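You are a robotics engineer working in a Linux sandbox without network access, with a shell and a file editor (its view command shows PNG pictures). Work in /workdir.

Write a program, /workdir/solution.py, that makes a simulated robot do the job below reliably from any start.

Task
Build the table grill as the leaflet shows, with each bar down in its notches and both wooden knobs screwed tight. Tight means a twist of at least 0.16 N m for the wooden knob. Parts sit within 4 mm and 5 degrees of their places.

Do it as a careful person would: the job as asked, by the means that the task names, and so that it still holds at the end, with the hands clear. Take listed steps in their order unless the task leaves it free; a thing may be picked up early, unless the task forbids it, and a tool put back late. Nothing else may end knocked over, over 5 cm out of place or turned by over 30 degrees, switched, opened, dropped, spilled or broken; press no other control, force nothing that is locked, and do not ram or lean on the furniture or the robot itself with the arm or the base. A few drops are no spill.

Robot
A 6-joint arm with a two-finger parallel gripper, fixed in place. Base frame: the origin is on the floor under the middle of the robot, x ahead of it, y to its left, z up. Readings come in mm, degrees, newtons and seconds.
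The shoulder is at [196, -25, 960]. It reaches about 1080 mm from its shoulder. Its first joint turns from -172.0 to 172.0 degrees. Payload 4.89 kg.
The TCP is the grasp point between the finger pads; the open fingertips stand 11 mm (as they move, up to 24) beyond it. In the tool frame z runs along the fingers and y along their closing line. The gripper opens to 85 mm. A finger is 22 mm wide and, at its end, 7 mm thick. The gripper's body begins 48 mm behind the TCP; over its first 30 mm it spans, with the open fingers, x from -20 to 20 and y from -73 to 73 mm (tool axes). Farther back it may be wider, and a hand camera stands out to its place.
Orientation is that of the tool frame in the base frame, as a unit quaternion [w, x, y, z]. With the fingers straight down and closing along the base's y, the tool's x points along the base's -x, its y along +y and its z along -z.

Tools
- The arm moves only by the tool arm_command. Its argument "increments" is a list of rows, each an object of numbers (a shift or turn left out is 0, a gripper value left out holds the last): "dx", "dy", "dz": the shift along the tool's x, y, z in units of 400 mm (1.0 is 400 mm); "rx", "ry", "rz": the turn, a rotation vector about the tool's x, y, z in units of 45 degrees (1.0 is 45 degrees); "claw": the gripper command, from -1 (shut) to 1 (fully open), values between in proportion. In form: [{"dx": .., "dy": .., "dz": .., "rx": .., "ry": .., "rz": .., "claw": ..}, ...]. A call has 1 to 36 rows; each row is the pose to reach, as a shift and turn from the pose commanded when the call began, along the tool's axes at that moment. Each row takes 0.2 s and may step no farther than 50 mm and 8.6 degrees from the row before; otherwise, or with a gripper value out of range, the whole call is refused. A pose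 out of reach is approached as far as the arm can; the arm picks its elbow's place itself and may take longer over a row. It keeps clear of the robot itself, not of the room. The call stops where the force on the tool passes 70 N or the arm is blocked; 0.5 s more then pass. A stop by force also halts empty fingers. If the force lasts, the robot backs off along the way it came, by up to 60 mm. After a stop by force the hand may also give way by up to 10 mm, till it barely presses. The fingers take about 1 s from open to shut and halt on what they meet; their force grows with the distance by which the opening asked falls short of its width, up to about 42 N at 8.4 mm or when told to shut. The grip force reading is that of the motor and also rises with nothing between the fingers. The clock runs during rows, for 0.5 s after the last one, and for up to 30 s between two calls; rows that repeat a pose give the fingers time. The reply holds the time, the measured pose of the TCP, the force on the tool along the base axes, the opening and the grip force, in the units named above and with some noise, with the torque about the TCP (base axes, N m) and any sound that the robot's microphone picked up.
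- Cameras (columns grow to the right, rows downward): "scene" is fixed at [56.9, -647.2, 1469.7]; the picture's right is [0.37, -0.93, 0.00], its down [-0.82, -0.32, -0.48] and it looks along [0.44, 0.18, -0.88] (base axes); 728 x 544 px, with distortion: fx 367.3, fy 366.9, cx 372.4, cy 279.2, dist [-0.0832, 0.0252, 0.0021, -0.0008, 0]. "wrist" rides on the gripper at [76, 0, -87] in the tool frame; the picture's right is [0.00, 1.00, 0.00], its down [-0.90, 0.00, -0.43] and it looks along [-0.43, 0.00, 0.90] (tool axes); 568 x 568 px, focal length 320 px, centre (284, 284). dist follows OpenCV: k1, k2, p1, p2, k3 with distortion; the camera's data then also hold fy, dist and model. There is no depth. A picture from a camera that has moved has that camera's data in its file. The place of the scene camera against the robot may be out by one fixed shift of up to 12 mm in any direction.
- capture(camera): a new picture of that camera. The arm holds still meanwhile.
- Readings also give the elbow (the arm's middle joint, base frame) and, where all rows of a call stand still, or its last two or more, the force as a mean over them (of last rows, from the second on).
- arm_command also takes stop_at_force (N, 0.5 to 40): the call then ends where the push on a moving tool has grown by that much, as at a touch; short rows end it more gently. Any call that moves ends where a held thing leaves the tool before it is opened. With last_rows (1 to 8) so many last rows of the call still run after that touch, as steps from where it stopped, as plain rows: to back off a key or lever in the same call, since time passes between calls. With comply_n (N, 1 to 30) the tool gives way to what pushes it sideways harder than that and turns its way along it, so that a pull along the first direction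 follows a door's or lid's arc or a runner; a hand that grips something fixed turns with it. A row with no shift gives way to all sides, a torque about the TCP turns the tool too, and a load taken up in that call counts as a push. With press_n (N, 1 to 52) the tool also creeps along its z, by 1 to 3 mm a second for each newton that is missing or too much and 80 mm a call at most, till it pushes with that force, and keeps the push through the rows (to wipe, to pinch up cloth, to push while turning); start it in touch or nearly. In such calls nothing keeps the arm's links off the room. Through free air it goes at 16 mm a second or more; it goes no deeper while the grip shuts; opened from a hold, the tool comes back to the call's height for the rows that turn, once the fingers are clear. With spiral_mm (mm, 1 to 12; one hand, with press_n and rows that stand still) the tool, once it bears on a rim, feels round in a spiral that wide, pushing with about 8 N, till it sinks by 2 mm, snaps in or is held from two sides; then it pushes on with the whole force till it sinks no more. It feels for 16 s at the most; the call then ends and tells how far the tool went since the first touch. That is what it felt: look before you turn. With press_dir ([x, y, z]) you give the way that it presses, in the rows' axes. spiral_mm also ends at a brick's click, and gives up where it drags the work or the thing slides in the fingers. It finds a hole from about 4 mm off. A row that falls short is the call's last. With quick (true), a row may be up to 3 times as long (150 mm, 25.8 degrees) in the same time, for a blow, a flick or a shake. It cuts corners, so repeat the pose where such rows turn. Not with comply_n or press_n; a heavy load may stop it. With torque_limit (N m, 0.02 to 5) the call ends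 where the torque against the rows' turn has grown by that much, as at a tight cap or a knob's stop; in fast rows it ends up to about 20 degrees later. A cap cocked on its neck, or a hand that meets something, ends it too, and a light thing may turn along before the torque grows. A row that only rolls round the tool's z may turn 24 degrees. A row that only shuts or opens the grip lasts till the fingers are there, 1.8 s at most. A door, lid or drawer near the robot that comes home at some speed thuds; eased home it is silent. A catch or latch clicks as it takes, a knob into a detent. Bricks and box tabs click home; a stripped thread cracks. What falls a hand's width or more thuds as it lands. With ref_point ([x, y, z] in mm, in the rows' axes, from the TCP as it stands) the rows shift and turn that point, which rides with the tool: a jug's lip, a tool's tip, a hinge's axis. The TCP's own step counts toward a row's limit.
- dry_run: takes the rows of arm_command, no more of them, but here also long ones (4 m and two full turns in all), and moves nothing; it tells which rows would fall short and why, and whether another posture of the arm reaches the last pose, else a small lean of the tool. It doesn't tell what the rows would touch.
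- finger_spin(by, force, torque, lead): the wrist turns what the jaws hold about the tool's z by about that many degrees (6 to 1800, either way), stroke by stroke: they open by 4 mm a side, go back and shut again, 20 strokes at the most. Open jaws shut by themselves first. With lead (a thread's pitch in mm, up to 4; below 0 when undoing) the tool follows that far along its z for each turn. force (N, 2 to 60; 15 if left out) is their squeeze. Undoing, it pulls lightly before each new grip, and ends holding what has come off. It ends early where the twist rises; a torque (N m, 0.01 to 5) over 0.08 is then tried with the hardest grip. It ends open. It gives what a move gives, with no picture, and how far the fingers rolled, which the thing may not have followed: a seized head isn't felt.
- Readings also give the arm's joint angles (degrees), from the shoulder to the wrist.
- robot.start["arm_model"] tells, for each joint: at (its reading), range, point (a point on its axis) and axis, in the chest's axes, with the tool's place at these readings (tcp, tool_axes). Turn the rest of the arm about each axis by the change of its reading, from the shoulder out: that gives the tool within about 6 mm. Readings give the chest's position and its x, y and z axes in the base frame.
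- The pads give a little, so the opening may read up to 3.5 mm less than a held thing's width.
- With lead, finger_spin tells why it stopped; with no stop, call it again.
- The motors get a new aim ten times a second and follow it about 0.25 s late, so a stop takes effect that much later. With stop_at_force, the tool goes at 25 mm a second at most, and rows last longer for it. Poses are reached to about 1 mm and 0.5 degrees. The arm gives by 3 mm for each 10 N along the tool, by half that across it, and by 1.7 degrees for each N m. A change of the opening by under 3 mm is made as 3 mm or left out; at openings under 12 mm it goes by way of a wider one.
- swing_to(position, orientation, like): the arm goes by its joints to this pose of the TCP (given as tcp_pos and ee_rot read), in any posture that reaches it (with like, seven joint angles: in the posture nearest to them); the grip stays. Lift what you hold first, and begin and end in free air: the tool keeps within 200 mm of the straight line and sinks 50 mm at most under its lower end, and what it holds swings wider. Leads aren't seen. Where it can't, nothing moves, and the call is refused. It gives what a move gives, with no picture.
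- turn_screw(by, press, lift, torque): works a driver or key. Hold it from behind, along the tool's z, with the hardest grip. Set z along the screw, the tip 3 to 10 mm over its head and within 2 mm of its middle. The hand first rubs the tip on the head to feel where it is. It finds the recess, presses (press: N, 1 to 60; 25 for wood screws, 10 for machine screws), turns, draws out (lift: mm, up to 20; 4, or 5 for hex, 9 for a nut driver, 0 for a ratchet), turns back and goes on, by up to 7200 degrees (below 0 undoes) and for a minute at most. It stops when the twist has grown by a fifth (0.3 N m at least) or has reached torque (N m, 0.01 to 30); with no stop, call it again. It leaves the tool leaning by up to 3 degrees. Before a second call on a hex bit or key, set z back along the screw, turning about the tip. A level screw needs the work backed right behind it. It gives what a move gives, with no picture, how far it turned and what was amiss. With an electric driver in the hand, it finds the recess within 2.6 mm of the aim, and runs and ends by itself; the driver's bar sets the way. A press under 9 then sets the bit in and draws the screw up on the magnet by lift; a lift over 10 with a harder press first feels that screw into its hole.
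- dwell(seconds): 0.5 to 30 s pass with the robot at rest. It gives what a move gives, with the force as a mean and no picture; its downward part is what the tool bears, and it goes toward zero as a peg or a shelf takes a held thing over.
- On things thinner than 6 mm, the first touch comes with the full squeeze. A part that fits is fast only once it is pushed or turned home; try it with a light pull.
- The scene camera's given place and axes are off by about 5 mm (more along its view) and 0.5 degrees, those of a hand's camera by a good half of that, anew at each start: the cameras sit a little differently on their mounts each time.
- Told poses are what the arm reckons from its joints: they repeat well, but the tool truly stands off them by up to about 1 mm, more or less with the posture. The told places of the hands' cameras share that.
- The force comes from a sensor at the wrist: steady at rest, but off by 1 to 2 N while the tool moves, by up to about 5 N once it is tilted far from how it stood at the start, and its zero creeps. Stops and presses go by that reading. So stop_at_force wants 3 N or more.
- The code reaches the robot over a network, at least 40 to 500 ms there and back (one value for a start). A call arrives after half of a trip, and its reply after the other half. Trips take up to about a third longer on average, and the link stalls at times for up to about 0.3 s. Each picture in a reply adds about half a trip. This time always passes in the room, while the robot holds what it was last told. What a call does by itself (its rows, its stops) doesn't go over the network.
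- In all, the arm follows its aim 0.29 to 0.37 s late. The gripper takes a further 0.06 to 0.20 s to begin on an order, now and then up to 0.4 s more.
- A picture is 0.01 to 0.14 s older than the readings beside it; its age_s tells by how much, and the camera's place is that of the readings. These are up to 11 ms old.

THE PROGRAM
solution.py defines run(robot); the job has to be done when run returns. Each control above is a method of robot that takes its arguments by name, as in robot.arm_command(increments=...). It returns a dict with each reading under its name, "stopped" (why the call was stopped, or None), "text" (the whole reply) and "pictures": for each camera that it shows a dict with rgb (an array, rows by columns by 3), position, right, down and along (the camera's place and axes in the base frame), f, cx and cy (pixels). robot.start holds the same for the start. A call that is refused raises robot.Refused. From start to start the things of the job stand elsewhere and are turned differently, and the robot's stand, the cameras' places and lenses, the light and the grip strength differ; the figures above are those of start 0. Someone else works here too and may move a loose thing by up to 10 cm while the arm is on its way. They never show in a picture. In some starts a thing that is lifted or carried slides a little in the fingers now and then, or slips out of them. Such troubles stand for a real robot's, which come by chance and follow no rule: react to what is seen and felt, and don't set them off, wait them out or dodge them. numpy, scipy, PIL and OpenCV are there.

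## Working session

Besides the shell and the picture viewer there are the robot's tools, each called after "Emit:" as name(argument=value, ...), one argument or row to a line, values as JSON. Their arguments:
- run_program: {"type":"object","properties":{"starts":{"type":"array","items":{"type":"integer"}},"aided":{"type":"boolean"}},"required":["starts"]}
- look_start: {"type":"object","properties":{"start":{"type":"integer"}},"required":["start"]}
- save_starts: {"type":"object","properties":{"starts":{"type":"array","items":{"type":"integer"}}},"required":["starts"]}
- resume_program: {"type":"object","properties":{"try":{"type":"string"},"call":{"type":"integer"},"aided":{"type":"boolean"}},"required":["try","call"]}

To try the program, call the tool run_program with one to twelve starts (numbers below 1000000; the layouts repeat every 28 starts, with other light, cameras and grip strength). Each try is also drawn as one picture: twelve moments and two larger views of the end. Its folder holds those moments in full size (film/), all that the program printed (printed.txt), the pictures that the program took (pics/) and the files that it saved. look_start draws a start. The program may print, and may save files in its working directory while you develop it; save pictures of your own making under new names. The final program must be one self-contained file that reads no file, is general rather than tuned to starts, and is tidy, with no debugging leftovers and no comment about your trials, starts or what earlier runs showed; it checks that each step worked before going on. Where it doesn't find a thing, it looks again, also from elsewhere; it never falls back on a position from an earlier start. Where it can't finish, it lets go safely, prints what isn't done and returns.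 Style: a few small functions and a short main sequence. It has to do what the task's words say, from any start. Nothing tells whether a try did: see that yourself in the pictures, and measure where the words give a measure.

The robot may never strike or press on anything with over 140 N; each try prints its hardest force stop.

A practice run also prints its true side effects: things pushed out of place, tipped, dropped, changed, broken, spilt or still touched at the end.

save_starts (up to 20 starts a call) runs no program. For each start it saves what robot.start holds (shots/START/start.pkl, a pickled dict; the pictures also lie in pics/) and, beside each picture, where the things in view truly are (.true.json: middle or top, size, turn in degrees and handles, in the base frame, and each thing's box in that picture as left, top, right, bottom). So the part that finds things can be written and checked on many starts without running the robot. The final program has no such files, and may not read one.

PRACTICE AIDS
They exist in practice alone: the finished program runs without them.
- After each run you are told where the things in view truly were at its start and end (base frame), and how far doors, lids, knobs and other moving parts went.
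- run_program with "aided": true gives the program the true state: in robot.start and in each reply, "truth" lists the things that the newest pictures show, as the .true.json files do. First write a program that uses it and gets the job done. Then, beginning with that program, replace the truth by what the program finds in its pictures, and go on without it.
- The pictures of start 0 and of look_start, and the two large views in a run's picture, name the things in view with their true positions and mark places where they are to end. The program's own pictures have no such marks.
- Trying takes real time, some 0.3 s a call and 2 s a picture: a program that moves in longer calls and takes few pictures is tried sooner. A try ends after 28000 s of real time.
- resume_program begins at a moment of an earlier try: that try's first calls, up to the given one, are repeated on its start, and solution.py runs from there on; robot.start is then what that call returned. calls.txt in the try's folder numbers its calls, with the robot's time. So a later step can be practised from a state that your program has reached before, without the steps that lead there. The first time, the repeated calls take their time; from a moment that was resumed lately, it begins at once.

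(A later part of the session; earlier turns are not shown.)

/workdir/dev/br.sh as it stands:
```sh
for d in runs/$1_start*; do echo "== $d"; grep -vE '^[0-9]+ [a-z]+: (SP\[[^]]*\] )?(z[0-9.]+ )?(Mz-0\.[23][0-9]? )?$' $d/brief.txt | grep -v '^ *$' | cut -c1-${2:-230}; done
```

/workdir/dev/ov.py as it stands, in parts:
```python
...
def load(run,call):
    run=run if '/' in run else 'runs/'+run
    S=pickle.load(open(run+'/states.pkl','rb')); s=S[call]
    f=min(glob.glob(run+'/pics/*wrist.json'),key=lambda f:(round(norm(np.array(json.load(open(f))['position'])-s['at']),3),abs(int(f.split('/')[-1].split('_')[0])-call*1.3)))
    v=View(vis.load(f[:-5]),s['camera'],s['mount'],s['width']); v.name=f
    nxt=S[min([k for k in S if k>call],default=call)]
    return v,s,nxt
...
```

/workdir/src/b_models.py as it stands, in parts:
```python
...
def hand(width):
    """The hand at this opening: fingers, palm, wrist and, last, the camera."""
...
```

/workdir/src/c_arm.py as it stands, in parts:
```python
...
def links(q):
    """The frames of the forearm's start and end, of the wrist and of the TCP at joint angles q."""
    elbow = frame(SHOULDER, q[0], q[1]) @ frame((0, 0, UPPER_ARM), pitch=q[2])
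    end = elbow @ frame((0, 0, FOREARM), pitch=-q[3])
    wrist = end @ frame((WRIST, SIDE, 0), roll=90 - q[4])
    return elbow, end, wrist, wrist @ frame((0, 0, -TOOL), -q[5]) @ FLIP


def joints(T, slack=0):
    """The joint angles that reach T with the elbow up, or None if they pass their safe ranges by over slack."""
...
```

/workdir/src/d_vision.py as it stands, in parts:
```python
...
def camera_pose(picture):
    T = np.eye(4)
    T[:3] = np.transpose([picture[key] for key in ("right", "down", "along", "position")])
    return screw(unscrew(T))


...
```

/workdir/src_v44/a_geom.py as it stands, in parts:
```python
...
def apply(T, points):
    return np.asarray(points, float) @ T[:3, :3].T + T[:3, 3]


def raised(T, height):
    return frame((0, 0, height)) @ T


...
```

```bash
cd /workdir && awk '$1>=42 && $1<=100' runs/045_start56/log.txt | cut -c1-200
```

```text
 42  123 build_in knob 
 49  138 tumbled true[-0.9,0.2,-0.9],tilt90/90 cpu16
 49  138 sight knob True true[-0.9  0.2 -0.9] tilt90 cpu16
 49  138   grasp 12 w32 lean 20 slant -0 q6 -49
 49  138 take knob  
 52  161   fit knob 1 4 0.65 [ 0.2  0.   0.  -0.  -0.  -0.5]  true[-1.1  0.2 -0.9] tilt90
 52  161   fit knob 4 4 0.66 [ 0.1  0.   0.   0.  -0.  -0.1]  true[-1.   0.2 -0.9] tilt90
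 53  165     arm_co stop_a=5 [ 613.8 -460.1  777.8] F [0.2 0.6 0.8] Mz 0.03 w 50.0 
 54  167     arm_co [ 613.9 -460.1  778. ] F [-0.2  0.5  0.8] Mz 0.04 w 31.5 
 55  169 put 
 58  176   in hand true [1.  0.1 0.1] 1
 58  176   fit knob 1 0.5 0.84 [-0.7  0.  -0.4 -0.3 -0.7 -0.2] hand true[-0.2  0.9 -1. ] tilt1
 58  176   fit knob 1 7.999935443837508 0.89 [-1.1 -0.  -3.8 -0.3 -3.9  0.2] hand true[-0.4  1.9 -1.3] tilt1
 58  176   fit firebox 1 4 0.77 [-0.   0.5 -0.1 -0.   0.  -0.1]  true[-0.   0.5 -0.1] tilt0
 59  180     arm_co stop_a=4 [ 904.1 -217.2  866.8] F [2.1 1.8 1. ] Mz -0.52 w 31.5 row 17: the force on the tool
 60  183     arm_co press_=7 [ 903.7 -217.1  862.9] F [0.3 3.5 1.1] Mz -0.36 w 31.5 
 61  200     arm_co press_=7 spiral=4 [ 900.5 -218.4  859.2] F [ 6.5 -3.4 10.4] Mz -0.43 w 31.5  ch: [-3.8, -1.0, -0.3]
 61  200   let go at z 73.8
 62  202     arm_co [ 900.5 -218.5  859.2] F [2.5 1.1 0.5] Mz -0.51 w 50.0 
 65  206 tighten knob
 68  212   fit firebox 1 4 0.79 [-1.3 -3.4  0.1  0.  -0.   0.6]  true[-0.7  1.  -0.2] tilt0
 75  225 find firebox true[-1.1  0.8 -0.3] tilt0 cpu1
 75  225 !! MISHAP tighten the firebox has moved
 75  225 build_in knob 
 77  229 tighten knob
 80  235   fit firebox 1 4 0.81 [-0.4 -0.1 -0.  -0.  -0.  -0.1]  true[-0.7  0.9 -0.2] tilt0
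 81  239     arm_co stop_a=5 [ 903.2 -231.3  869.8] F [0.2 1.2 0.9] Mz 0.0 w 50.0 
 82  240     arm_co [ 903.8 -230.3  870.3] F [1.2 3.  1.8] Mz 0.0 w 31.9 
 83  308     finger by=1080 torque=0.25 [ 904.4 -230.2  867.7] F [-1.   0.5  0.8] Mz -0.03 w 47.7 
 84  374     finger by=1080 torque=0.25 [ 902.5 -229.8  865.3] F [-0.2  0.6  0.3] Mz -0.01 w 47.1 
 85  411     finger by=1080 torque=0.25 [ 903.7 -230.3  865.6] F [-0.2  0.   1. ] Mz -0.02 w 47.7 t the wrist rose to the torqu
 86  412     arm_co [ 903.7 -230.3  865.8] F [-0.1 -0.2  1.4] Mz -0.02 w 31.9 
 87  413     arm_co torque=0.25 [ 903.7 -230.3  865.8] F [-0.9  0.1  0.4] Mz -0.31 w 31.9 row 3: the torque grew by the
 88  415     arm_co [ 903.7 -230.3  865.7] F [-0.6 -0.1  0.4] Mz -0.02 w 50.4 
 90  416 inspect knob
 93  420   fit firebox 2 4 0.80 [ 0.2  0.3  0.2 -0.   0.   0.1]  true[-0.9  0.6 -0.5] tilt0
 93  420   fit knob 2 0.7 0.70 [ 0.2  0.2  0.4  0.1  0.1 -0. ]  true[-1.   0.2 -0.3] tilt0
 93  420   fit knob 2 5 0.70 [0.2 0.3 0.8 0.6 0.2 0.1]  true[-0.9  0.1 -0.6] tilt0
 93  420 build_in knob 
 96  426   fit knob 1 10 0.69 [-0.5 -0.7 -0.  -0.  -0.   0.1]  true[-0.8  0.9 -0.3] tilt90
 96  426 sight knob True true[-0.8  0.9 -0.3] tilt90 cpu0
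 96  426   grasp 6 w32 lean 20 slant 0 q6 -32
 96  426 take knob  
 99  433   fit knob 1 4 0.71 [ 0.1  0.1  0.  -0.  -0.   0.8]  true[-1.   0.9 -0.3] tilt90
 99  433   fit knob 2 4 0.70 [ 0.1  0.1  0.  -0.  -0.   0.7]  true[-0.9  0.9 -0.3] tilt90
100  437     arm_co stop_a=5 [ 408.8 -596.5  778. ] F [ 0.6 -0.3  0.7] Mz -0.07 w 50.4 
```

View /workdir/runs/045_start56/film.png

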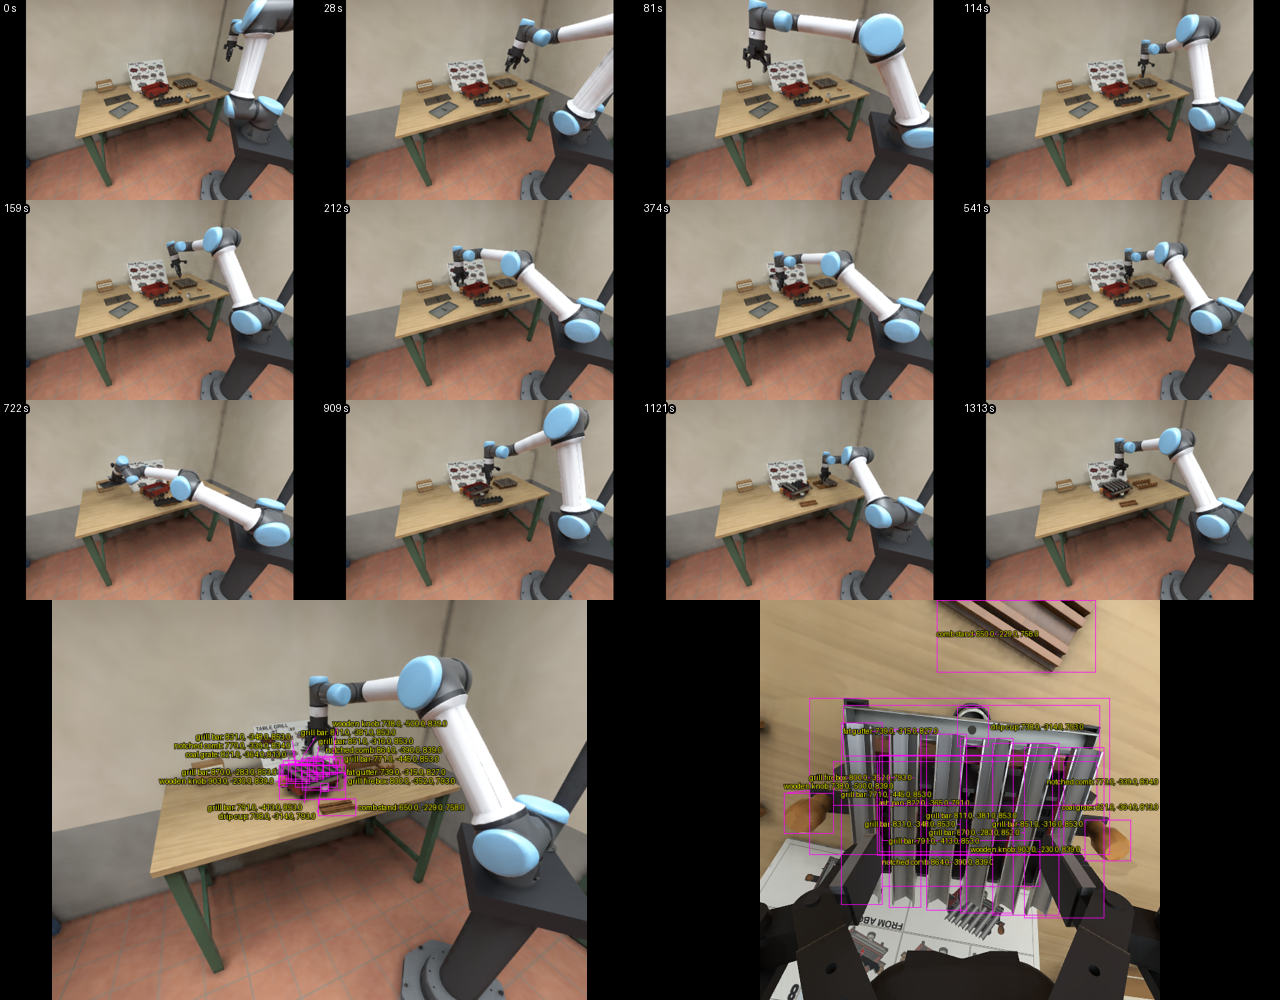

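Emit:
run_program(
  starts=[64,93,94,96,97,67],
  aided=true,
)

```text
start 64: the program ran to its end; ended at 1383 s after 414 calls; force stops 0; side effects: none; picture: runs/046_start64/film.png
truly, at the start (base frame, mm): grill firebox middle [846.0, 207.0, 793.0], turned -99.0 degrees; ash pan middle [637.0, 521.0, 759.0], turned -96.0 degrees; coal grate middle [800.0, 545.0, 760.0], turned -88.0 degrees; notched comb middle [608.0, 203.0, 781.0], turned -94.0 degrees; notched comb middle [646.0, 201.0, 781.0], turned -94.0 degrees; grill bar middle [877.0, -58.0, 791.0], turned -93.0 degrees; grill bar middle [875.0, -95.0, 791.0], turned -93.0 degrees; grill bar middle [873.0, -133.0, 791.0], turned -93.0 degrees; grill bar middle [871.0, -171.0, 791.0], turned -93.0 degrees; grill bar middle [869.0, -209.0, 791.0], turned -93.0 degrees; grill bar middle [867.0, -247.0, 791.0], turned -93.0 degrees; drip cup middle [667.0, -284.0, 765.0], turned 149.0 degrees; fat gutter middle [595.0, -120.0, 759.0], turned -90.0 degrees; wooden knob middle [640.0, 31.0, 766.0], turned 141.0 degrees; wooden knob middle [712.0, -174.0, 766.0], turned 82.0 degrees; comb stand middle [627.0, 202.0, 758.0], turned -94.0 degrees
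truly, at the end (base frame, mm): grill firebox middle [841.0, 200.0, 793.0], turned -89.0 degrees; ash pan middle [865.0, 201.0, 791.0], turned -89.0 degrees; coal grate middle [867.0, 201.0, 813.0], turned -89.0 degrees; notched comb middle [915.0, 201.0, 839.0], turned -89.0 degrees; notched comb middle [815.0, 200.0, 834.0], turned -89.0 degrees; grill bar middle [863.0, 295.0, 853.0], turned -89.0 degrees; grill bar middle [864.0, 257.0, 853.0], turned -89.0 degrees; grill bar middle [865.0, 219.0, 853.0], turned -89.0 degrees; grill bar middle [865.0, 181.0, 853.0], turned -89.0 degrees; grill bar middle [867.0, 143.0, 853.0], turned -89.0 degrees; grill bar middle [867.0, 105.0, 853.0], turned -89.0 degrees; drip cup middle [769.0, 198.0, 793.0], turned -177.0 degrees; fat gutter middle [769.0, 198.0, 827.0], turned 91.0 degrees; wooden knob middle [862.0, 358.0, 839.0], turned 86.0 degrees; wooden knob middle [870.0, 43.0, 839.0], turned -118.0 degrees; comb stand middle [627.0, 202.0, 758.0], turned -94.0 degrees
Setback: the firebox has moved
Setback: the drip cup has moved
The grill is built.

start 93: the program ran to its end; ended at 1263 s after 404 calls; force stops 0; side effects: none; picture: runs/046_start93/film.png
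truly, at the start (base frame, mm): grill firebox middle [838.0, 168.0, 793.0], turned -97.0 degrees; ash pan middle [661.0, 493.0, 759.0], turned -86.0 degrees; coal grate middle [893.0, 523.0, 760.0], turned 79.0 degrees; notched comb middle [572.0, 141.0, 781.0], turned -88.0 degrees; notched comb middle [610.0, 143.0, 781.0], turned -88.0 degrees; grill bar middle [822.0, -83.0, 791.0], turned -78.0 degrees; grill bar middle [830.0, -120.0, 791.0], turned -78.0 degrees; grill bar middle [838.0, -157.0, 791.0], turned -78.0 degrees; grill bar middle [845.0, -194.0, 791.0], turned -78.0 degrees; grill bar middle [853.0, -231.0, 791.0], turned -78.0 degrees; grill bar middle [861.0, -269.0, 791.0], turned -78.0 degrees; drip cup middle [661.0, 24.0, 765.0], turned 1.0 degrees; fat gutter middle [586.0, -179.0, 759.0], turned -86.0 degrees; wooden knob middle [682.0, -328.0, 766.0], turned 108.0 degrees; wooden knob middle [802.0, -384.0, 766.0], turned -2.0 degrees; comb stand middle [591.0, 142.0, 758.0], turned -88.0 degrees
truly, at the end (base frame, mm): grill firebox middle [837.0, 168.0, 793.0], turned -97.0 degrees; ash pan middle [862.0, 165.0, 791.0], turned -97.0 degrees; coal grate middle [862.0, 165.0, 813.0], turned 83.0 degrees; notched comb middle [911.0, 159.0, 839.0], turned 83.0 degrees; notched comb middle [811.0, 171.0, 834.0], turned 83.0 degrees; grill bar middle [872.0, 260.0, 853.0], turned 83.0 degrees; grill bar middle [868.0, 222.0, 853.0], turned -97.0 degrees; grill bar middle [863.0, 184.0, 853.0], turned -97.0 degrees; grill bar middle [859.0, 146.0, 853.0], turned -97.0 degrees; grill bar middle [854.0, 109.0, 853.0], turned -97.0 degrees; grill bar middle [850.0, 71.0, 853.0], turned -97.0 degrees; drip cup middle [765.0, 176.0, 793.0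], turned 3.0 degrees; fat gutter middle [765.0, 177.0, 827.0], turned 84.0 degrees; wooden knob middle [880.0, 322.0, 839.0], turned -157.0 degrees; wooden knob middle [843.0, 8.0, 839.0], turned -150.0 degrees; comb stand middle [592.0, 142.0, 758.0], turned -88.0 degrees
Setback: the knob has moved
The grill is built.

start 94: the program ran to its end; ended at 1307 s after 400 calls; force stops 0; side effects: none; picture: runs/046_start94/film.png
truly, at the start (base frame, mm): grill firebox middle [730.0, 100.0, 793.0], turned -90.0 degrees; ash pan middle [618.0, 436.0, 759.0], turned 122.0 degrees; coal grate middle [834.0, 425.0, 760.0], turned -76.0 degrees; notched comb middle [530.0, 166.0, 781.0], turned -83.0 degrees; notched comb middle [568.0, 170.0, 781.0], turned -83.0 degrees; grill bar middle [758.0, -126.0, 791.0], turned -92.0 degrees; grill bar middle [757.0, -164.0, 791.0], turned -92.0 degrees; grill bar middle [756.0, -202.0, 791.0], turned -92.0 degrees; grill bar middle [755.0, -240.0, 791.0], turned -92.0 degrees; grill bar middle [753.0, -278.0, 791.0], turned -92.0 degrees; grill bar middle [752.0, -316.0, 791.0], turned -92.0 degrees; drip cup middle [560.0, -19.0, 765.0], turned -170.0 degrees; fat gutter middle [553.0, -234.0, 759.0], turned 87.0 degrees; wooden knob middle [907.0, -313.0, 766.0], turned 136.0 degrees; wooden knob middle [619.0, -129.0, 766.0], turned 63.0 degrees; comb stand middle [549.0, 168.0, 758.0], turned -83.0 degrees
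truly, at the end (base frame, mm): grill firebox middle [731.0, 99.0, 793.0], turned -90.0 degrees; ash pan middle [755.0, 99.0, 791.0], turned 90.0 degrees; coal grate middle [755.0, 100.0, 813.0], turned -90.0 degrees; notched comb middle [806.0, 99.0, 839.0], turned -90.0 degrees; notched comb middle [706.0, 99.0, 834.0], turned -90.0 degrees; grill bar middle [756.0, 194.0, 853.0], turned -90.0 degrees; grill bar middle [754.0, 156.0, 853.0], turned -90.0 degrees; grill bar middle [755.0, 118.0, 853.0], turned -90.0 degrees; grill bar middle [755.0, 80.0, 853.0], turned -90.0 degrees; grill bar middle [754.0, 42.0, 853.0], turned -90.0 degrees; grill bar middle [755.0, 4.0, 853.0], turned -90.0 degrees; drip cup middle [658.0, 99.0, 793.0], turned -143.0 degrees; fat gutter middle [659.0, 99.0, 827.0], turned 90.0 degrees; wooden knob middle [755.0, -59.0, 839.0], turned -129.0 degrees; wooden knob middle [756.0, 257.0, 839.0], turned 134.0 degrees; comb stand middle [550.0, 168.0, 758.0], turned -83.0 degrees
The grill is built.

start 96: the program ran to its end; ended at 1280 s after 421 calls; force stops 0; side effects: none; picture: runs/046_start96/film.png
truly, at the start (base frame, mm): grill firebox middle [715.0, 209.0, 793.0], turned -87.0 degrees; ash pan middle [603.0, 598.0, 759.0], turned 102.0 degrees; coal grate middle [864.0, 537.0, 760.0], turned 157.0 degrees; notched comb middle [522.0, 154.0, 781.0], turned -87.0 degrees; notched comb middle [560.0, 155.0, 781.0], turned -87.0 degrees; grill bar middle [840.0, -72.0, 791.0], turned -94.0 degrees; grill bar middle [837.0, -110.0, 791.0], turned -94.0 degrees; grill bar middle [834.0, -148.0, 791.0], turned -94.0 degrees; grill bar middle [831.0, -186.0, 791.0], turned -94.0 degrees;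 grill bar middle [829.0, -224.0, 791.0], turned -94.0 degrees; grill bar middle [826.0, -262.0, 791.0], turned -94.0 degrees; drip cup middle [863.0, 119.0, 765.0], turned 139.0 degrees; fat gutter middle [527.0, -126.0, 759.0], turned -83.0 degrees; wooden knob middle [683.0, -105.0, 766.0], turned -37.0 degrees; wooden knob middle [654.0, -226.0, 766.0], turned -126.0 degrees
truly, at the end (base frame, mm): grill firebox middle [717.0, 210.0, 793.0], turned -87.0 degrees; ash pan middle [741.0, 211.0, 791.0], turned 93.0 degrees; coal grate middle [741.0, 211.0, 813.0], turned 93.0 degrees; notched comb middle [791.0, 214.0, 839.0], turned 93.0 degrees; notched comb middle [692.0, 208.0, 834.0], turned 93.0 degrees; grill bar middle [737.0, 306.0, 853.0], turned -87.0 degrees; grill bar middle [738.0, 268.0, 853.0], turned -87.0 degrees; grill bar middle [740.0, 230.0, 853.0], turned -87.0 degrees; grill bar middle [742.0, 192.0, 853.0], turned -87.0 degrees; grill bar middle [744.0, 154.0, 853.0], turned -87.0 degrees; grill bar middle [746.0, 116.0, 853.0], turned -87.0 degrees; drip cup middle [644.0, 205.0, 793.0], turned 138.0 degrees; fat gutter middle [644.0, 206.0, 827.0], turned 93.0 degrees; wooden knob middle [733.0, 369.0, 839.0], turned 111.0 degrees; wooden knob middle [749.0, 53.0, 839.0], turned -126.0 degrees; comb stand middle [541.0, 154.0, 758.0], turned -87.0 degrees
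Setback: the comb isn't in its seat
The grill is built.

start 97: the program ran to its end; ended at 1222 s after 402 calls; force stops 0; side effects: none; picture: runs/046_start97/film.png
truly, at the start (base frame, mm): grill firebox middle [787.0, 74.0, 793.0], turned -100.0 degrees; ash pan middle [641.0, 425.0, 759.0], turned 82.0 degrees; coal grate middle [960.0, 416.0, 760.0], turned -97.0 degrees; notched comb middle [544.0, 107.0, 781.0], turned -105.0 degrees; notched comb middle [580.0, 97.0, 781.0], turned -105.0 degrees; grill bar middle [833.0, -179.0, 791.0], turned -94.0 degrees; grill bar middle [830.0, -217.0, 791.0], turned -94.0 degrees; grill bar middle [828.0, -255.0, 791.0], turned -94.0 degrees; grill bar middle [825.0, -293.0, 791.0], turned -94.0 degrees; grill bar middle [823.0, -330.0, 791.0], turned -94.0 degrees; grill bar middle [820.0, -368.0, 791.0], turned -94.0 degrees; drip cup middle [672.0, -182.0, 765.0], turned 74.0 degrees; fat gutter middle [525.0, -162.0, 759.0], turned -92.0 degrees; wooden knob middle [687.0, -403.0, 766.0], turned -89.0 degrees; wooden knob middle [639.0, -255.0, 766.0], turned -26.0 degrees; comb stand middle [562.0, 102.0, 758.0], turned -105.0 degrees
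truly, at the end (base frame, mm): grill firebox middle [794.0, 73.0, 793.0], turned -100.0 degrees; ash pan middle [819.0, 70.0, 791.0], turned 80.0 degrees; coal grate middle [819.0, 69.0, 813.0], turned -100.0 degrees; notched comb middle [867.0, 60.0, 839.0], turned -100.0 degrees; notched comb middle [769.0, 77.0, 834.0], turned -100.0 degrees; grill bar middle [834.0, 162.0, 853.0], turned -100.0 degrees; grill bar middle [826.0, 125.0, 853.0], turned -100.0 degrees; grill bar middle [820.0, 87.0, 853.0], turned -100.0 degrees; grill bar middle [814.0, 50.0, 853.0], turned -100.0 degrees; grill bar middle [807.0, 12.0, 853.0], turned -100.0 degrees; grill bar middle [801.0, -25.0, 853.0], turned -100.0 degrees; drip cup middle [722.0, 86.0, 793.0], turned 90.0 degrees; fat gutter middle [723.0, 86.0, 827.0], turned 80.0 degrees; wooden knob middle [791.0, -86.0, 839.0], turned -63.0 degrees; wooden knob middle [845.0, 225.0, 839.0], turned 108.0 degrees; comb stand middle [562.0, 102.0, 758.0], turned -105.0 degrees
The grill is built.

start 67: the program ran to its end; ended at 1340 s after 425 calls; force stops 0; side effects: none; picture: runs/046_start67/film.png
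truly, at the start (base frame, mm): grill firebox middle [829.0, 157.0, 793.0], turned -90.0 degrees; ash pan middle [698.0, 515.0, 759.0], turned -85.0 degrees; coal grate middle [915.0, 489.0, 760.0], turned 64.0 degrees; notched comb middle [652.0, 55.0, 781.0], turned -79.0 degrees; notched comb middle [689.0, 62.0, 781.0], turned -79.0 degrees; grill bar middle [919.0, -91.0, 791.0], turned -105.0 degrees; grill bar middle [909.0, -128.0, 791.0], turned -105.0 degrees; grill bar middle [898.0, -164.0, 791.0], turned -105.0 degrees; grill bar middle [888.0, -201.0, 791.0], turned -105.0 degrees; grill bar middle [878.0, -238.0, 791.0], turned -105.0 degrees; grill bar middle [868.0, -274.0, 791.0], turned -105.0 degrees; drip cup middle [736.0, -193.0, 765.0], turned 169.0 degrees; fat gutter middle [629.0, -209.0, 759.0], turned 93.0 degrees; wooden knob middle [855.0, -361.0, 766.0], turned -159.0 degrees; comb stand middle [671.0, 58.0, 758.0], turned -79.0 degrees
truly, at the end (base frame, mm): grill firebox middle [828.0, 156.0, 793.0], turned -89.0 degrees; ash pan middle [853.0, 156.0, 791.0], turned -90.0 degrees; coal grate middle [854.0, 154.0, 813.0], turned 90.0 degrees; notched comb middle [902.0, 157.0, 839.0], turned 91.0 degrees; notched comb middle [803.0, 155.0, 834.0], turned 90.0 degrees; grill bar middle [851.0, 251.0, 853.0], turned -89.0 degrees; grill bar middle [851.0, 213.0, 853.0], turned -89.0 degrees; grill bar middle [851.0, 175.0, 853.0], turned -89.0 degrees; grill bar middle [852.0, 137.0, 853.0], turned -89.0 degrees; grill bar middle [852.0, 99.0, 853.0], turned -89.0 degrees; grill bar middle [853.0, 61.0, 853.0], turned -89.0 degrees; drip cup middle [755.0, 155.0, 793.0], turned -168.0 degrees; fat gutter middle [755.0, 155.0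, 827.0], turned -90.0 degrees; wooden knob middle [851.0, 314.0, 839.0], turned -52.0 degrees; wooden knob middle [854.0, -2.0, 839.0], turned 85.0 degrees; comb stand middle [671.0, 58.0, 758.0], turned -79.0 degrees
The grill is built.
```

```bash
cd /workdir && sh dev/br.sh 046 220 | grep -v 'bar: z3[0-9.]* HOP *$'; python3 dev/chk.py 046
```

```text
== runs/046_start64
SURVEY 
28 knob: DRAG H81/85(1,0,-3,0,-3,0) [52 out of reach, approached as far as the arm can: row 3 (row 3] SP[-7.5,-3.7,-0.1] [54 out of reach, approached as far as the arm can: row 11 (row ] z72.1 !!68 the firebox has moved 
157 cup: !!163 the drip cup has moved 
163 cup: TUM[1.1,-0.5,-1.6],tilt0/1 z28.2 
END 414 t1383 cpu159
== runs/046_start67
SURVEY 
28 knob: DETOUR SETDOWN z15.7 
42 knob: TUM[1.1,1.2,0.7],tilt90/89 H65/69(1,0,-3,0,-1,0) z74.4 Mz-0.19 
79 knob: DETOUR SETDOWN z16.2 
94 knob: TUM[0.9,0.5,0.3],tilt90/90 SP[0.4,-0.1,-6.7] z75.1 Mz-0.28 
END 425 t1340 cpu195
== runs/046_start93
SURVEY 
61 knob: !!67 the knob has moved 
67 knob: TUM[1.,2.1,-0.8],tilt90/90 TUM[1.2,2.1,-0.8],tilt90/90 z73.3 Mz-0.28 V72/77(-1,-1,3,-2,2,7) 
END 404 t1263 cpu175
== runs/046_start94
SURVEY 
62 knob: DETOUR SETDOWN z16.3 
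76 knob: TUM[-0.4,1.1,-0.8],tilt90/90 T(-3,0,2;1) SLID43/81(-1,0,1,0,1,0) z73.4 Mz-0.29 
172 gutter: T(1,0,3;-0) SLID74/81(0,0,2,0,-3,0) z64.8 
271 bar: T(-1,1,4;1) SLID70/89(0,0,-2,0,-2,0) z102.1 
END 400 t1307 cpu182
== runs/046_start96
SURVEY 
199 comb: SP[-2.5,-1.3,-9.2] SITS72/70 z69.7 !!226 the comb isn't in its seat V57/76(1,0,6,3,-1,-1) V42/67(1,0,6,3,0,-1) 
226 comb: TUM[-1.5,-0.7,-1.1],tilt3/3 SP[-1.5,0.7,-12.0] z64.2 
401 bar: H69/74(0,0,-1,0,-1,0) z101.8 
END 421 t1280 cpu178
== runs/046_start97
SURVEY 
61 knob: DETOUR SETDOWN z15.7 
75 knob: TUM[-0.6,-1.,0.4],tilt90/90 SP[-4.5,-0.1,-1.3] z72.9 Mz-0.28 
211 comb: T(0,1,3;-0) H78/83(0,0,3,1,-1,0) SP[5.6,1.1,-0.9] z66.6 
273 bar: T(1,0,3;-0) z101.6 
END 402 t1222 cpu173
046_start64  pan 0.6/0/0  gra 1.6/0/0  cup 0.7/0/0  gut 0.8/0/0  com 1.0/0/0  kno 0.6/0/0  bar 1.2/0/3
046_start67  pan 0.6/1/0  gra 2.7/1/0  cup 0.4/0/0  gut 0.3/1/0  com 0.9/1/0  kno 0.5/0/0  bar 1.3/0/3
046_start93  pan 0.7/0/0  gra 0.7/0/0  cup 0.7/0/0  gut 0.4/1/0  com 0.7/0/0  kno 0.6/0/0  bar 0.9/0/3
046_start94  pan 0.5/0/0  gra 1.1/0/0  cup 0.3/0/0  gut 0.8/0/0  com 0.5/0/0  kno 0.5/0/0  bar 1.5/0/3
046_start96  pan 0.5/0/0  gra 0.5/0/0  cup 1.6/0/0  gut 0.7/0/0  com 0.9/0/0  kno 1.1/0/0  bar 0.8/0/3
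046_start97  pan 1.5/0/0  gra 0.9/0/0  cup 0.6/0/0  gut 0.8/0/0  com 0.4/0/0  kno 0.9/0/0  bar 2.0/0/3
```

```bash
cd /workdir && awk '$1>=28 && $1<=68' runs/046_start64/log.txt | cut -c1-220; echo; awk '$1>=88 && $1<=100' runs/046_start97/log.txt | cut -c1-200; echo;  awk '$1>=220 && $1<=234' runs/046_start97/log.txt | cut -c1-200; echo; awk '$1>=208 && $1<=246' runs/046_start96/log.txt | cut -c1-200
```

```text
 28   60 survey fire[868 203] leaf[1012  159] ash [635 521] coal[797 545] gutt[ 592 -119] bar[875 -57] bar[873 -95] bar[ 865 -246] bar[ 871 -133] bar[ 867 -208] bar[ 869 -171] rack[ 870 -152] comb[644 201] comb[606 204] 
 28   60 build_in knob 
 32  101   fit firebox 1 4 0.80 [ 0.4  0.3 -0.1  0.   0.   0. ]  true[ 1.4 -0.8 -0.5] tilt0
 33  106     arm_co stop_a=5 [801.9 216.3 842.5] F [ 0.  -0.1 -0.3] Mz -0.01 w 13.7 
 34  108     arm_co [802.5 216.2 842.7] F [ 2.4 -0.4 -0.1] Mz 0.04 w 2.9 
 35  111     arm_co stop_a=25 [800.6 206.4 842.6] F [ 0.  -0.8 -0.2] Mz -0.72 w 3.1 
 36  113     arm_co [800.3 206.2 842.6] F [ 0.2  0.3 -0.6] Mz -0.02 w 13.9 
 40  121   fit firebox 1 15 0.73 [-1.2 -1.7 -0.  -0.   0.  -1.8]  true[ 1.4 -0.7 -0.7] tilt0
 42  125   fit knob 1 10 0.61 [ 1.  -0.1 -0.   0.   0.  -0.3]  true[ 1.5 -0.8 -0.7] tilt90
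 42  125 sight knob True true[ 1.5 -0.8 -0.7] tilt90 cpu0
 42  125   grasp 12 w32 lean 20 slant 0 q6 24
 42  125 take knob  
 45  134   fit knob 1 4 0.73 [-0.1  0.2  0.   0.   0.   0.2]  true[ 1.6 -1.  -0.7] tilt90
 45  134   fit knob 2 4 0.68 [-0.1  0.2 -0.   0.   0.   0.2]  true[ 1.5 -1.  -0.6] tilt90
 46  138     arm_co stop_a=5 [649.2  22.9 777.6] F [-0.9  0.6 -0.7] Mz -0.01 w 50.4 
 47  140     arm_co [649.2  22.8 777.8] F [-0.8  0.5 -0.5] Mz 0.0 w 31.7 
 48  143 put 
 51  149   in hand true [0.8 0.4 1.8] 0
 51  149   fit knob 1 0.5 0.81 [ 0.1  0.1 -0.  -0.1 -0.1 -0. ] hand true[ 1.3 -0.9 -1.2] tilt0
 51  149   fit knob 1 7.999989765850525 0.85 [ 0.7  0.  -3.2 -0.3 -3.2 -0. ] hand true[ 1.4 -0.9 -1.2] tilt0
 51  149   fit firebox 1 4 0.72 [ 0.   1.1  0.2 -0.  -0.   0.1]  true[ 1.3 -1.8 -0.9] tilt0
 52  152     arm_co stop_a=4 [859.4 371.1 901.5] F [-1.  -0.4  2.6] Mz 0.18 w 31.7  out of reach, approached as far as the arm can: row 3 (row 3: the arm would meet the robot's body; short by 3.0 mm and 0.0 degrees)
 53  155     arm_co press_=7 [859.6 371.2 890.1] F [-1.  -0.7  2.4] Mz 0.21 w 31.7 
 54  175     arm_co press_=7 spiral=4 [852.  367.2 859.3] F [ 4.9 -2.2  7.9] Mz 0.16 w 31.7  out of reach, approached as far as the arm can: row 11 (row 11: the arm would meet the robot's body; short by 0.0 mm and 0.0 de
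 54  175   let go at z 72.1
 55  177     arm_co [854.3 366.6 857.6] F [15.7 -5.1  8.4] Mz 0.49 w 48.7 
 58  182 tighten knob
 61  189   fit firebox 1 4 0.76 [-3.3 -5.5 -0.   0.  -0.   1.8]  true[ 2.6 -0.3 -0.9] tilt0
 68  205 find firebox true[ 2.4 -0.2 -0.7] tilt0 cpu1
 68  205 !! MISHAP tighten the firebox has moved
 68  205 build_in knob 

 88  393 put 
 91  398   in hand true [-1.5 -1.3  0.1] 1
 91  398   fit knob 1 0.5 0.81 [-0.1  0.1  0.5 -0.5 -0.1 -0.6] hand true[-1.1 -1.3 -0.9] tilt1
 91  398   fit knob 1 7.999988799226775 0.83 [ 1.4 -0.2  0.2  0.3  3.1  0.1] hand true[-0.  -3.1  1.8] tilt1
 91  398   fit firebox 1 4 0.79 [ 0.1  0.6  0.1 -0.  -0.   0.2]  true[-0.8 -0.7 -0. ] tilt0
 92  402     arm_co stop_a=4 [787.4 -94.6 871.4] F [1.8 2.7 4.6] Mz 0.25 w 31.5 row 16: the force on the tool
 93  405     arm_co press_=7 [787.5 -94.7 871.2] F [-1.1  2.7  6.5] Mz 0.34 w 31.5 
 94  423     arm_co press_=7 spiral=4 [783.6 -95.4 863.3] F [ 1.8 -2.7 11.4] Mz 0.34 w 31.5  ch: [-4.5, -0.1, -1.3]
 94  423   let go at z 72.9
 95  425     arm_co [783.5 -95.5 863.3] F [2.6 2.5 4.2] Mz 0.3 w 50.1 
 98  428 tighten knob

220  864 put 
223  868   in hand true [-0.4  0.6  3.4] 0
223  868   fit comb 1 0.5 0.78 [ 0.  -0.1  0.1  0.6 -0.1 -0. ] hand true[-0.6  0.5 -4. ] tilt0
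223  868   fit comb 1 0.03505989422656545 0.83 [ 0.  -0.2  3.2  0.5 -0.7 -0. ] hand true[-0.8  0.4  2.1] tilt0
223  868   fit firebox 1 4 0.76 [-0.2 -0.1  0.1 -0.   0.   0. ]  true[-0.4 -0.3  0. ] tilt0
224  873     arm_co stop_a=4 [860.1  59.2 867.6] F [-0.4 -0.4 -0.7] Mz 0.03 w 3.9 row 22: the force on the tool
225  876     arm_co press_=7 [860.1  59.2 867.6] F [-0.6 -0.1  4.1] Mz 0.01 w 3.9 
226  893     arm_co press_=7 spiral=4 [865.6  60.2 866.6] F [0.6 3.  6. ] Mz 0.59 w 4.5  ouch: [5.6, 1.1, -0.9]
226  893   let go at z 66.6
227  894     arm_co [865.7  60.2 866.6] F [-0.5  0.3  1.1] Mz -0.01 w 14.1 
229  896 inspect comb
232  901   fit firebox 2 4 0.61 [ 6.7 -1.   0.1  0.  -0.   1.3]  true[-0.2 -0.3 -0.1] tilt0
232  901   fit comb 2 0.7 0.70 [-0.2 -0.2 -0.3  0.   0.1 -0.2]  true[-0.3 -0.3 -0.7] tilt0
232  901   fit comb 2 5 0.71 [-0.2 -0.3 -0.4  0.   0.1 -0.2]  true[-0.3 -0.2 -0.6] tilt0
232  901   fit comb 2 0.7 0.68 [ 0.2 -0.6  0.4 -0.  -0.   0. ]  true[-0.3 -0.  -1. ] tilt0
232  901   fit comb 2 5 0.67 [ 0.3 -0.7  0.4 -0.  -0.   0. ]  true[-0.3  0.1 -1. ] tilt0
232  901 build_in bar 

208  821 put 
212  830   in hand true [-1.5  0.6  1.4] 0
212  830   fit comb 1 0.5 0.77 [-0.7  0.  -0.4  0.1 -0.3  0.1] hand true[-0.6  0.9 -1.5] tilt0
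212  830   fit comb 1 0.011907924200274093 0.75 [-0.   0.1  0.8  0.   0.6  0.1] hand true[-0.6  1.8  2.7] tilt0
212  830   fit firebox 1 4 0.70 [-0.1 -0.1  0.  -0.   0.   0.1]  true[-0.7 -0.4 -1.1] tilt0
213  833     arm_co stop_a=4 [794.5 212.8 883.3] F [-0.7  0.5 -2.5] Mz -0.02 w 4.1 row 13: the force on the tool
214  836     arm_co press_=7 [794.6 211.7 881. ] F [-1.7 -3.4  3.6] Mz 0.01 w 4.1 
215  842     arm_co press_=7 spiral=4 [792.3 210.6 871.7] F [-0.7  0.  -1.4] Mz -0.03 w 4.1 row 11: it sank and bears aga ch: [-2.5, -1.3, -9.2]
216  842   fit comb 1 1 0.72 [ 1.   0.3  0.1 -0.5 -0.3 -0.8]  true[-1.1 -1.1  4.9] tilt3
216  842   fit comb 1 1 0.70 [-0.   0.3 -0.2 -0.   0.  -0.1]  true[-1.3  1.2 -0.6] tilt3
216  842   let go at z 69.7
217  844     arm_co [792.4 210.6 871.8] F [-0.9  0.4  0.3] Mz -0.02 w 13.9 
219  846 inspect comb
222  852   fit firebox 2 4 0.64 [ 0.2  0.1  0.3 -0.   0.  -0. ]  true[-0.9 -0.5 -1.3] tilt0
222  852   fit comb 2 0.7 0.57 [ 0.8 -0.5  0.8  0.2  0.6 -0.7]  true[-1.1 -0.5  3.9] tilt3
222  852   fit comb 2 5 0.76 [ 1.3 -0.1  5.8  3.  -0.9 -0.8]  true[-1.6 -0.9 -1.1] tilt3
226  862   fit comb 4 0.7 0.42 [ 1.  -0.2  1.8  0.5  0.4 -0.8]  true[-1.2 -0.7  3. ] tilt3
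226  862   fit comb 4 5 0.67 [ 1.1 -0.1  5.9  3.  -0.2 -0.7]  true[-1.4 -0.8 -1.2] tilt3
226  862   fit comb 4 0.7 0.70 [ 0.2 -0.3  0.2 -0.   0.  -0. ]  true[-0.6 -1.  -2.1] tilt0
226  862   fit comb 4 5 0.70 [ 0.2 -0.3  0.2 -0.   0.  -0. ]  true[-0.6 -1.  -2.1] tilt0
226  862 !! MISHAP inspect the comb isn't in its seat
226  862 build_in comb 
233  880 tumbled true[-1.5,-0.7,-1.1],tilt3/3 cpu27
233  880 sight comb True true[-1.5 -0.7 -1.1] tilt3 cpu27
233  880   grasp 0 w4 lean 3 slant -0 q6 -87
233  880 take comb  
236  914   fit comb 1 4 0.81 [ 0.1  0.  -0.  -0.   0.   0. ]  true[-1.6 -0.8 -1. ] tilt3
236  914   fit comb 4 4 0.70 [ 0. -0. -0. -0.  0.  0.]  true[-1.5 -0.7 -1. ] tilt3
237  918     arm_co stop_a=5 [795.1 210.8 872.5] F [-0.9  0.4  0.8] Mz -0.02 w 13.9 
238  920     arm_co [794.8 210.8 872.5] F [-2.8 -1.6  1.2] Mz -0.18 w 4.1 
239  922 put 
242  924   in hand true [0.6 1.4 1.9] 0
242  924   fit comb 1 0.5 0.80 [ 0.1  0.   0.1  0.  -0.   0.1] hand true[-1.3 -1.2 -1.3] tilt0
242  924   fit comb 1 0.41367223487478005 0.83 [ 0.1  0.  -2.3 -0.2 -0.3  0.1] hand true[-1.3 -1.2 -0.7] tilt0
242  924   fit firebox 1 4 0.69 [-0.  -0.2 -0.1  0.  -0.  -0. ]  true[-0.8 -0.3 -1.2] tilt0
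243  928     arm_co stop_a=4 [793.9 212.6 878.4] F [-1.1  0.2 -1.4] Mz -0.01 w 4.1 row 15: the force on the tool
244  932     arm_co press_=7 [793.8 212.6 878.4] F [0.2 1.9 3.8] Mz -0.01 w 4.1 
245  935     arm_co press_=7 spiral=4 [792.1 213.3 866.5] F [-1.1  0.2 -1.6] Mz -0.03 w 4.1 row 11: it sank and bears aga ch: [-1.5, 0.7, -12.0]
245  935   let go at z 64.2
246  937     arm_co [792.2 213.4 866.5] F [-1.1  0.1  0.7] Mz -0.02 w 13.9 
```

```bash
cd /workdir && sed -n '50,56p' runs/046_start64/calls.txt | cut -c1-300; ls runs/046_start64 runs/046_start64/pics | head -30; grep -l "would meet" runs/*/log.txt; grep -h "would meet" runs/*/log.txt | cut -c1-230 | head -20
```

```text
50 149.4 s arm_command
51 149.8 s capture
52 151.8 s arm_command
53 155.1 s arm_command
54 175.1 s arm_command
55 177.4 s arm_command
56 179.4 s arm_command
runs/046_start64:
brief.txt
calls.txt
film
film.png
log.txt
pics
printed.txt
solution.py
states.pkl

runs/046_start64/pics:
000_scene.json
000_scene.png
000_wrist.json
000_wrist.png
002_wrist.json
002_wrist.png
005_wrist.json
005_wrist.png
007_wrist.json
007_wrist.png
010_wrist.json
010_wrist.png
013_wrist.json
013_wrist.png
016_wrist.json
016_wrist.png
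019_wrist.json
019_wrist.png
runs/046_start64/log.txt
 52  152     arm_co stop_a=4 [859.4 371.1 901.5] F [-1.  -0.4  2.6] Mz 0.18 w 31.7  out of reach, approached as far as the arm can: row 3 (row 3: the arm would meet the robot's body; short by 3.0 mm and 0.0 degrees)
 54  175     arm_co press_=7 spiral=4 [852.  367.2 859.3] F [ 4.9 -2.2  7.9] Mz 0.16 w 31.7  out of reach, approached as far as the arm can: row 11 (row 11: the arm would meet the robot's body; short by 0.0 mm and 0.0 degrees) ch:
```

```bash
cd /workdir && export OMP_NUM_THREADS=1 OPENBLAS_NUM_THREADS=1; cat src/*.py > /tmp/sol.py; cat > /tmp/q.py <<'EOF'
import sys,json,glob; sys.path.insert(0,'/tmp')
from sol import *
np.set_printoptions(precision=0,suppress=True,linewidth=200)
import pickle
def q_of(run,n):
    d=json.load(open(f'/workdir/runs/{run}/pics/{n:03d}_wrist.json'))
    S=pickle.load(open(f'/workdir/runs/{run}/states.pkl','rb'))[n]
    T=camera_pose(d)@inv(S['camera'])
    return T,joints(T,180)
T,q=q_of('046_start64',51); print(T[:3],q)
for dz in (0,-10,-20,-40): print(joints(raised(T,dz),180))
# all captures in recent runs: distribution of wrist pitch / roll while holding a knob
rows=[]
for f in sorted(glob.glob('/workdir/runs/04[1-6]_*/states.pkl')):
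    run=f.split('/')[-2]
    try: S=pickle.load(open(f,'rb'))
    except Exception as e: continue
    for n,s in S.items():
        try: d=json.load(open(f'/workdir/runs/{run}/pics/{n:03d}_wrist.json'))
        except: continue
        T=camera_pose(d)@inv(s['camera']); q=joints(T,180)
        rows.append((run,n,*q,q[1]+q[2]-q[3]))
A=np.array([r[2:] for r in rows]); print(len(A))
d=norm((A[:,2:6]-joints(q_of('046_start64',51)[0],180)[2:6])/[3,1,1,2],axis=1)
for i in np.argsort(d)[:14]: print(rows[i][:2],A[i],round(d[i]))
EOF
python3 /tmp/q.py
```

```text
Traceback (most recent call last):
  File "/tmp/q.py", line 10, in <module>
    T,q=q_of('046_start64',51); print(T[:3],q)
        ~~~~^^^^^^^^^^^^^^^^^^
  File "/tmp/q.py", line 6, in q_of
    d=json.load(open(f'/workdir/runs/{run}/pics/{n:03d}_wrist.json'))
                ~~~~^^^^^^^^^^^^^^^^^^^^^^^^^^^^^^^^^^^^^^^^^^^^^^^^
FileNotFoundError: [Errno 2] No such file or directory: '/workdir/runs/046_start64/pics/051_wrist.json'
```

```bash
cd /workdir && ls runs/046_start64/film; python3 -c "
import pickle
s=pickle.load(open('shots/0/start.pkl','rb')); import pprint; pprint.pprint(s['arm_model'],width=200)" 2>&1 | head -40
```

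```text
00_0s.png
01_31s.png
02_56s.png
03_106s.png
04_140s.png
05_200s.png
06_393s.png
07_597s.png
08_744s.png
09_914s.png
10_1130s.png
11_1383s.png
{'at': [-100.31, 6.2, 0.0, 86.93, 93.17, 90.03, -100.29],
 'axis': [[0.0, 0.0, 1.0], [0.9839, -0.179, 0.0], [0.0, 0.0, 0.0], [0.9839, -0.179, 0.0], [-0.9839, 0.179, 0.0], [0.179, 0.9839, -0.0006], [-0.0007, -0.0005, -1.0]],
 'point': [[60.0, 0.0, 0.0], [195.8, -24.7, 0.0], [195.8, -24.7, 0.0], [58.7, -46.4, 422.5], [-11.4, -431.5, 401.1], [113.6, -454.3, 401.1], [95.6, -552.7, 301.1]],
 'range': [[-170.0, 170.0], [-95.0, 112.0], [0.0, 0.0], [2.0, 164.0], [-66.0, 273.0], [-170.0, 170.0], [-175.0, 175.0]],
 'slides': [False, False, False, False, False, False, False],
 'tcp': [95.5, -552.8, 159.1],
 'tool_axes': [[-1.0, 0.0003, 0.0007], [0.0003, 1.0, -0.0005], [-0.0007, -0.0005, -1.0]]}
```

```bash
cd /workdir && ls runs/046_start64/pics | grep png | tr '\n' ' ' | cut -c1-600; echo; ls runs/046_start64/pics | wc -l; python3 -c "
import pickle
S=pickle.load(open('runs/046_start64/states.pkl','rb')); print(sorted(S)[:25]); s=S[51]; print(s['at']); print([t for t in s['things'] if t[3] is not None])"
```

```text
000_scene.png 000_wrist.png 002_wrist.png 005_wrist.png 007_wrist.png 010_wrist.png 013_wrist.png 016_wrist.png 019_wrist.png 021_wrist.png 024_wrist.png 026_wrist.png 029_wrist.png 031_wrist.png 034_wrist.png 036_wrist.png 042_wrist.png 053_wrist.png 055_wrist.png 059_wrist.png 067_wrist.png 074_wrist.png 079_wrist.png 082_wrist.png 085_wrist.png 087_wrist.png 093_wrist.png 106_wrist.png 109_wrist.png 112_wrist.png 116_wrist.png 122_wrist.png 127_wrist.png 131_wrist.png 144_wrist.png 147_wrist.png 150_wrist.png 153_wrist.png 160_wrist.png 164_wrist.png 167_wrist.png 170_wrist.png 173_wrist.pn

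220
[2, 4, 6, 8, 10, 12, 14, 16, 18, 20, 22, 24, 26, 28, 32, 40, 42, 45, 51, 57, 61, 64, 66, 68, 73]
[783.2 446.8 864.6]
[('knob', array([[-2.61622678e-03,  6.44178986e-01,  7.64870309e-01,
         6.21550694e+02],
       [-3.11067240e-03,  7.64863983e-01, -6.44184299e-01,
         4.65894678e+01],
       [-9.99991740e-01, -4.06459317e-03,  2.77216124e-06,
         7.66635730e+02],
       [ 0.00000000e+00,  0.00000000e+00,  0.00000000e+00,
         1.00000000e+00]]), None, array([[-0.33845333,  0.        , -0.94098318, 29.35979112],
       [ 0.        ,  1.        ,  0.        ,  0.        ],
       [ 0.94098318,  0.        , -0.33845333, 22.71061095],
       [ 0.        ,  0.        ,  0.        ,  1.        ]]))]
```

```bash
cd /workdir && export OMP_NUM_THREADS=1 OPENBLAS_NUM_THREADS=1; cat > /tmp/q.py <<'EOF'
import sys,json,glob; sys.path.insert(0,'/tmp')
from sol import *
np.set_printoptions(precision=0,suppress=True,linewidth=200)
import pickle
rows=[]
for f in sorted(glob.glob('/workdir/runs/04[1-6]_*/states.pkl')):
    run=f.split('/')[-2]
    try: S=pickle.load(open(f,'rb'))
    except Exception as e: continue
    pics=[json.load(open(p)) for p in sorted(glob.glob(f'/workdir/runs/{run}/pics/*_wrist.json'))]
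    P=np.array([p['position'] for p in pics])
    for n,s in S.items():
        i=np.argmin(norm(P-s['at'],axis=1))
        if norm(P[i]-s['at'])>0.3: continue
        T=camera_pose(pics[i])@inv(s['camera']); q=joints(T,180)
        rows.append((run,n,*q,q[1]+q[2]-q[3]))
        if (run,n)==('046_start64',51): T0,q0=T,q
print(T0[:3].round(2).tolist(),q0)
for dz in (0,-10,-20,-40): print(joints(raised(T0,dz),180))
A=np.array([r[2:] for r in rows]); print(len(A))
d=norm((A[:,2:6]-q0[2:6])/[3,1,1,2],axis=1)
for i in np.argsort(d)[:12]: print(rows[i][:2],A[i],round(d[i]))
print('largest roll')
for i in np.argsort(-abs(A[:,4]-90))[:14]: print(rows[i][:2],A[i])
EOF
python3 /tmp/q.py
```

```text
[[-0.24, 0.71, 0.66, 859.54], [0.24, 0.71, -0.67, 369.82], [-0.94, 0.0, -0.34, 906.13]] [ 30.  68.  51. 153. 156.  53.]
[ 30.  68.  51. 153. 156.  53.]
[ 30.  69.  51. 154. 156.  53.]
[ 30.  70.  51. 155. 156.  53.]
[ 30.  71.  50. 156. 156.  53.]
3570
('046_start64', 51) [ 30.  68.  51. 153. 156.  53. -35.] 0
('046_start64', 57) [ 31.  68.  53. 155. 156.  54. -34.] 1
('041_start45', 51) [ 23.  68.  53. 164. 152.  43. -43.] 12
('042_start52', 51) [ 26.  70.  50. 164. 152.  42. -45.] 13
('042_start52', 55) [ 26.  70.  50. 164. 152.  42. -45.] 13
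('041_start45', 55) [ 23.  69.  52. 165. 152.  43. -44.] 13
('042_start51', 57) [ 26.  67.  54. 164. 148.  43. -43.] 14
('045_start89', 44) [ 31.  57.  65. 143. 148.  65. -21.] 15
('045_start89', 40) [ 31.  57.  65. 143. 148.  65. -22.] 15
('042_start51', 52) [ 26.  68.  53. 168. 150.  39. -47.] 17
('045_start56', 58) [-10.  66.  58. 171. 150.  39. -47.] 19
('043_start35', 83) [ 23.  60.  62. 162. 139.  42. -40.] 20
largest roll
('046_start64', 57) [ 31.  68.  53. 155. 156.  54. -34.]
('046_start96', 81) [-28.  42. 114. 193.  24. -51. -37.]
('046_start64', 51) [ 30.  68.  51. 153. 156.  53. -35.]
('046_start96', 75) [-27.  41. 114. 192.  25. -51. -37.]
('045_start56', 105) [-62.  61.  46.  71.  25.  51.  36.]
('045_start56', 111) [-62.  61.  47.  72.  25.  51.  36.]
('042_start53', 46) [ 1. 56. 58. 76. 26. 49. 37.]
('043_start54', 104) [-3. 60. 49. 71. 26. 49. 38.]
('042_start30', 73) [-32.  64.  40.  65.  26.  47.  40.]
('042_start30', 77) [-33.  65.  40.  65.  26.  47.  40.]
('043_start54', 110) [-3. 60. 51. 71. 26. 47. 39.]
('046_start96', 40) [ 36.  64.  41.  64. 154. -47.  40.]
('042_start53', 40) [ 1. 56. 55. 73. 26. 48. 39.]
('043_start35', 120) [-26.  71.  27.  59.  26.  48.  39.]
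```

```bash
cd /workdir && export OMP_NUM_THREADS=1 OPENBLAS_NUM_THREADS=1; cat >> /tmp/q.py <<'EOF'
print('self gap')
def selfgap(q):
    elbow,end,wrist,T=links(q)
    bones=np.linspace(elbow[:3,3],end[:3,3],40)
    H=hand(32); pts=apply(T,H.points); D=cdist(pts,bones); i,j=np.unravel_index(D.argmin(),D.shape)
    return D.min(),H.points[i],j
G=[selfgap(a[:6]) for a in A if abs(a[4]-90)>35]; R=[r for r in rows if abs(r[6]-90)>35]
for i in np.argsort([g[0] for g in G])[:12]: print(R[i][:2],np.array(R[i][2:]),round(G[i][0]),G[i][1],G[i][2])
for dz in (0,-4,-10,-20,-40): print(selfgap(joints(raised(T0,dz),180)))
EOF
python3 /tmp/q.py | sed -n '/self gap/,$p'
```

```text
self gap
('046_start67', 116) [  6.  75.  19.  49. 152. -42.  45.] 12 [ 105.   18. -122.] 39
('041_start39', 115) [  7.  78.  11.  42. 152. -39.  47.] 12 [ 105.   15. -125.] 39
('046_start67', 110) [  6.  74.  19.  49. 152. -42.  44.] 12 [ 105.   18. -122.] 39
('041_start39', 111) [  6.  75.  17.  48. 151. -42.  44.] 13 [ 105.   18. -122.] 39
('042_start55', 92) [  6.  59.  48.  63. 151. -41.  45.] 13 [ 105.   15. -125.] 39
('042_start55', 96) [  7.  60.  48.  63. 151. -41.  45.] 13 [ 105.   15. -125.] 39
('046_start96', 46) [ 36.  64.  41.  65. 153. -46.  40.] 15 [ 105.   18. -122.] 39
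('046_start97', 44) [ 23.  76.  17.  53. 153. -47.  40.] 15 [ 105.   18. -122.] 39
('046_start96', 40) [ 36.  64.  41.  64. 154. -47.  40.] 16 [ 105.   18. -122.] 39
('046_start97', 40) [ 23.  76.  16.  52. 153. -47.  40.] 16 [ 105.   18. -122.] 39
('042_start53', 81) [  8.  71.  21.  47. 136. -36.  45.] 38 [ 105.  -15. -125.] 39
('042_start53', 75) [  8.  71.  18.  45. 135. -36.  45.] 38 [ 105.   -9. -125.] 38
(np.float64(51.065963801989504), array([ 15., -69., -95.]), np.int64(39))
(np.float64(51.06596380198949), array([ 15., -69., -95.]), np.int64(39))
(np.float64(51.06596380198948), array([ 15., -69., -95.]), np.int64(39))
(np.float64(51.06596380198952), array([ 15., -69., -95.]), np.int64(39))
(np.float64(51.06596380198948), array([ 15., -69., -95.]), np.int64(39))
```

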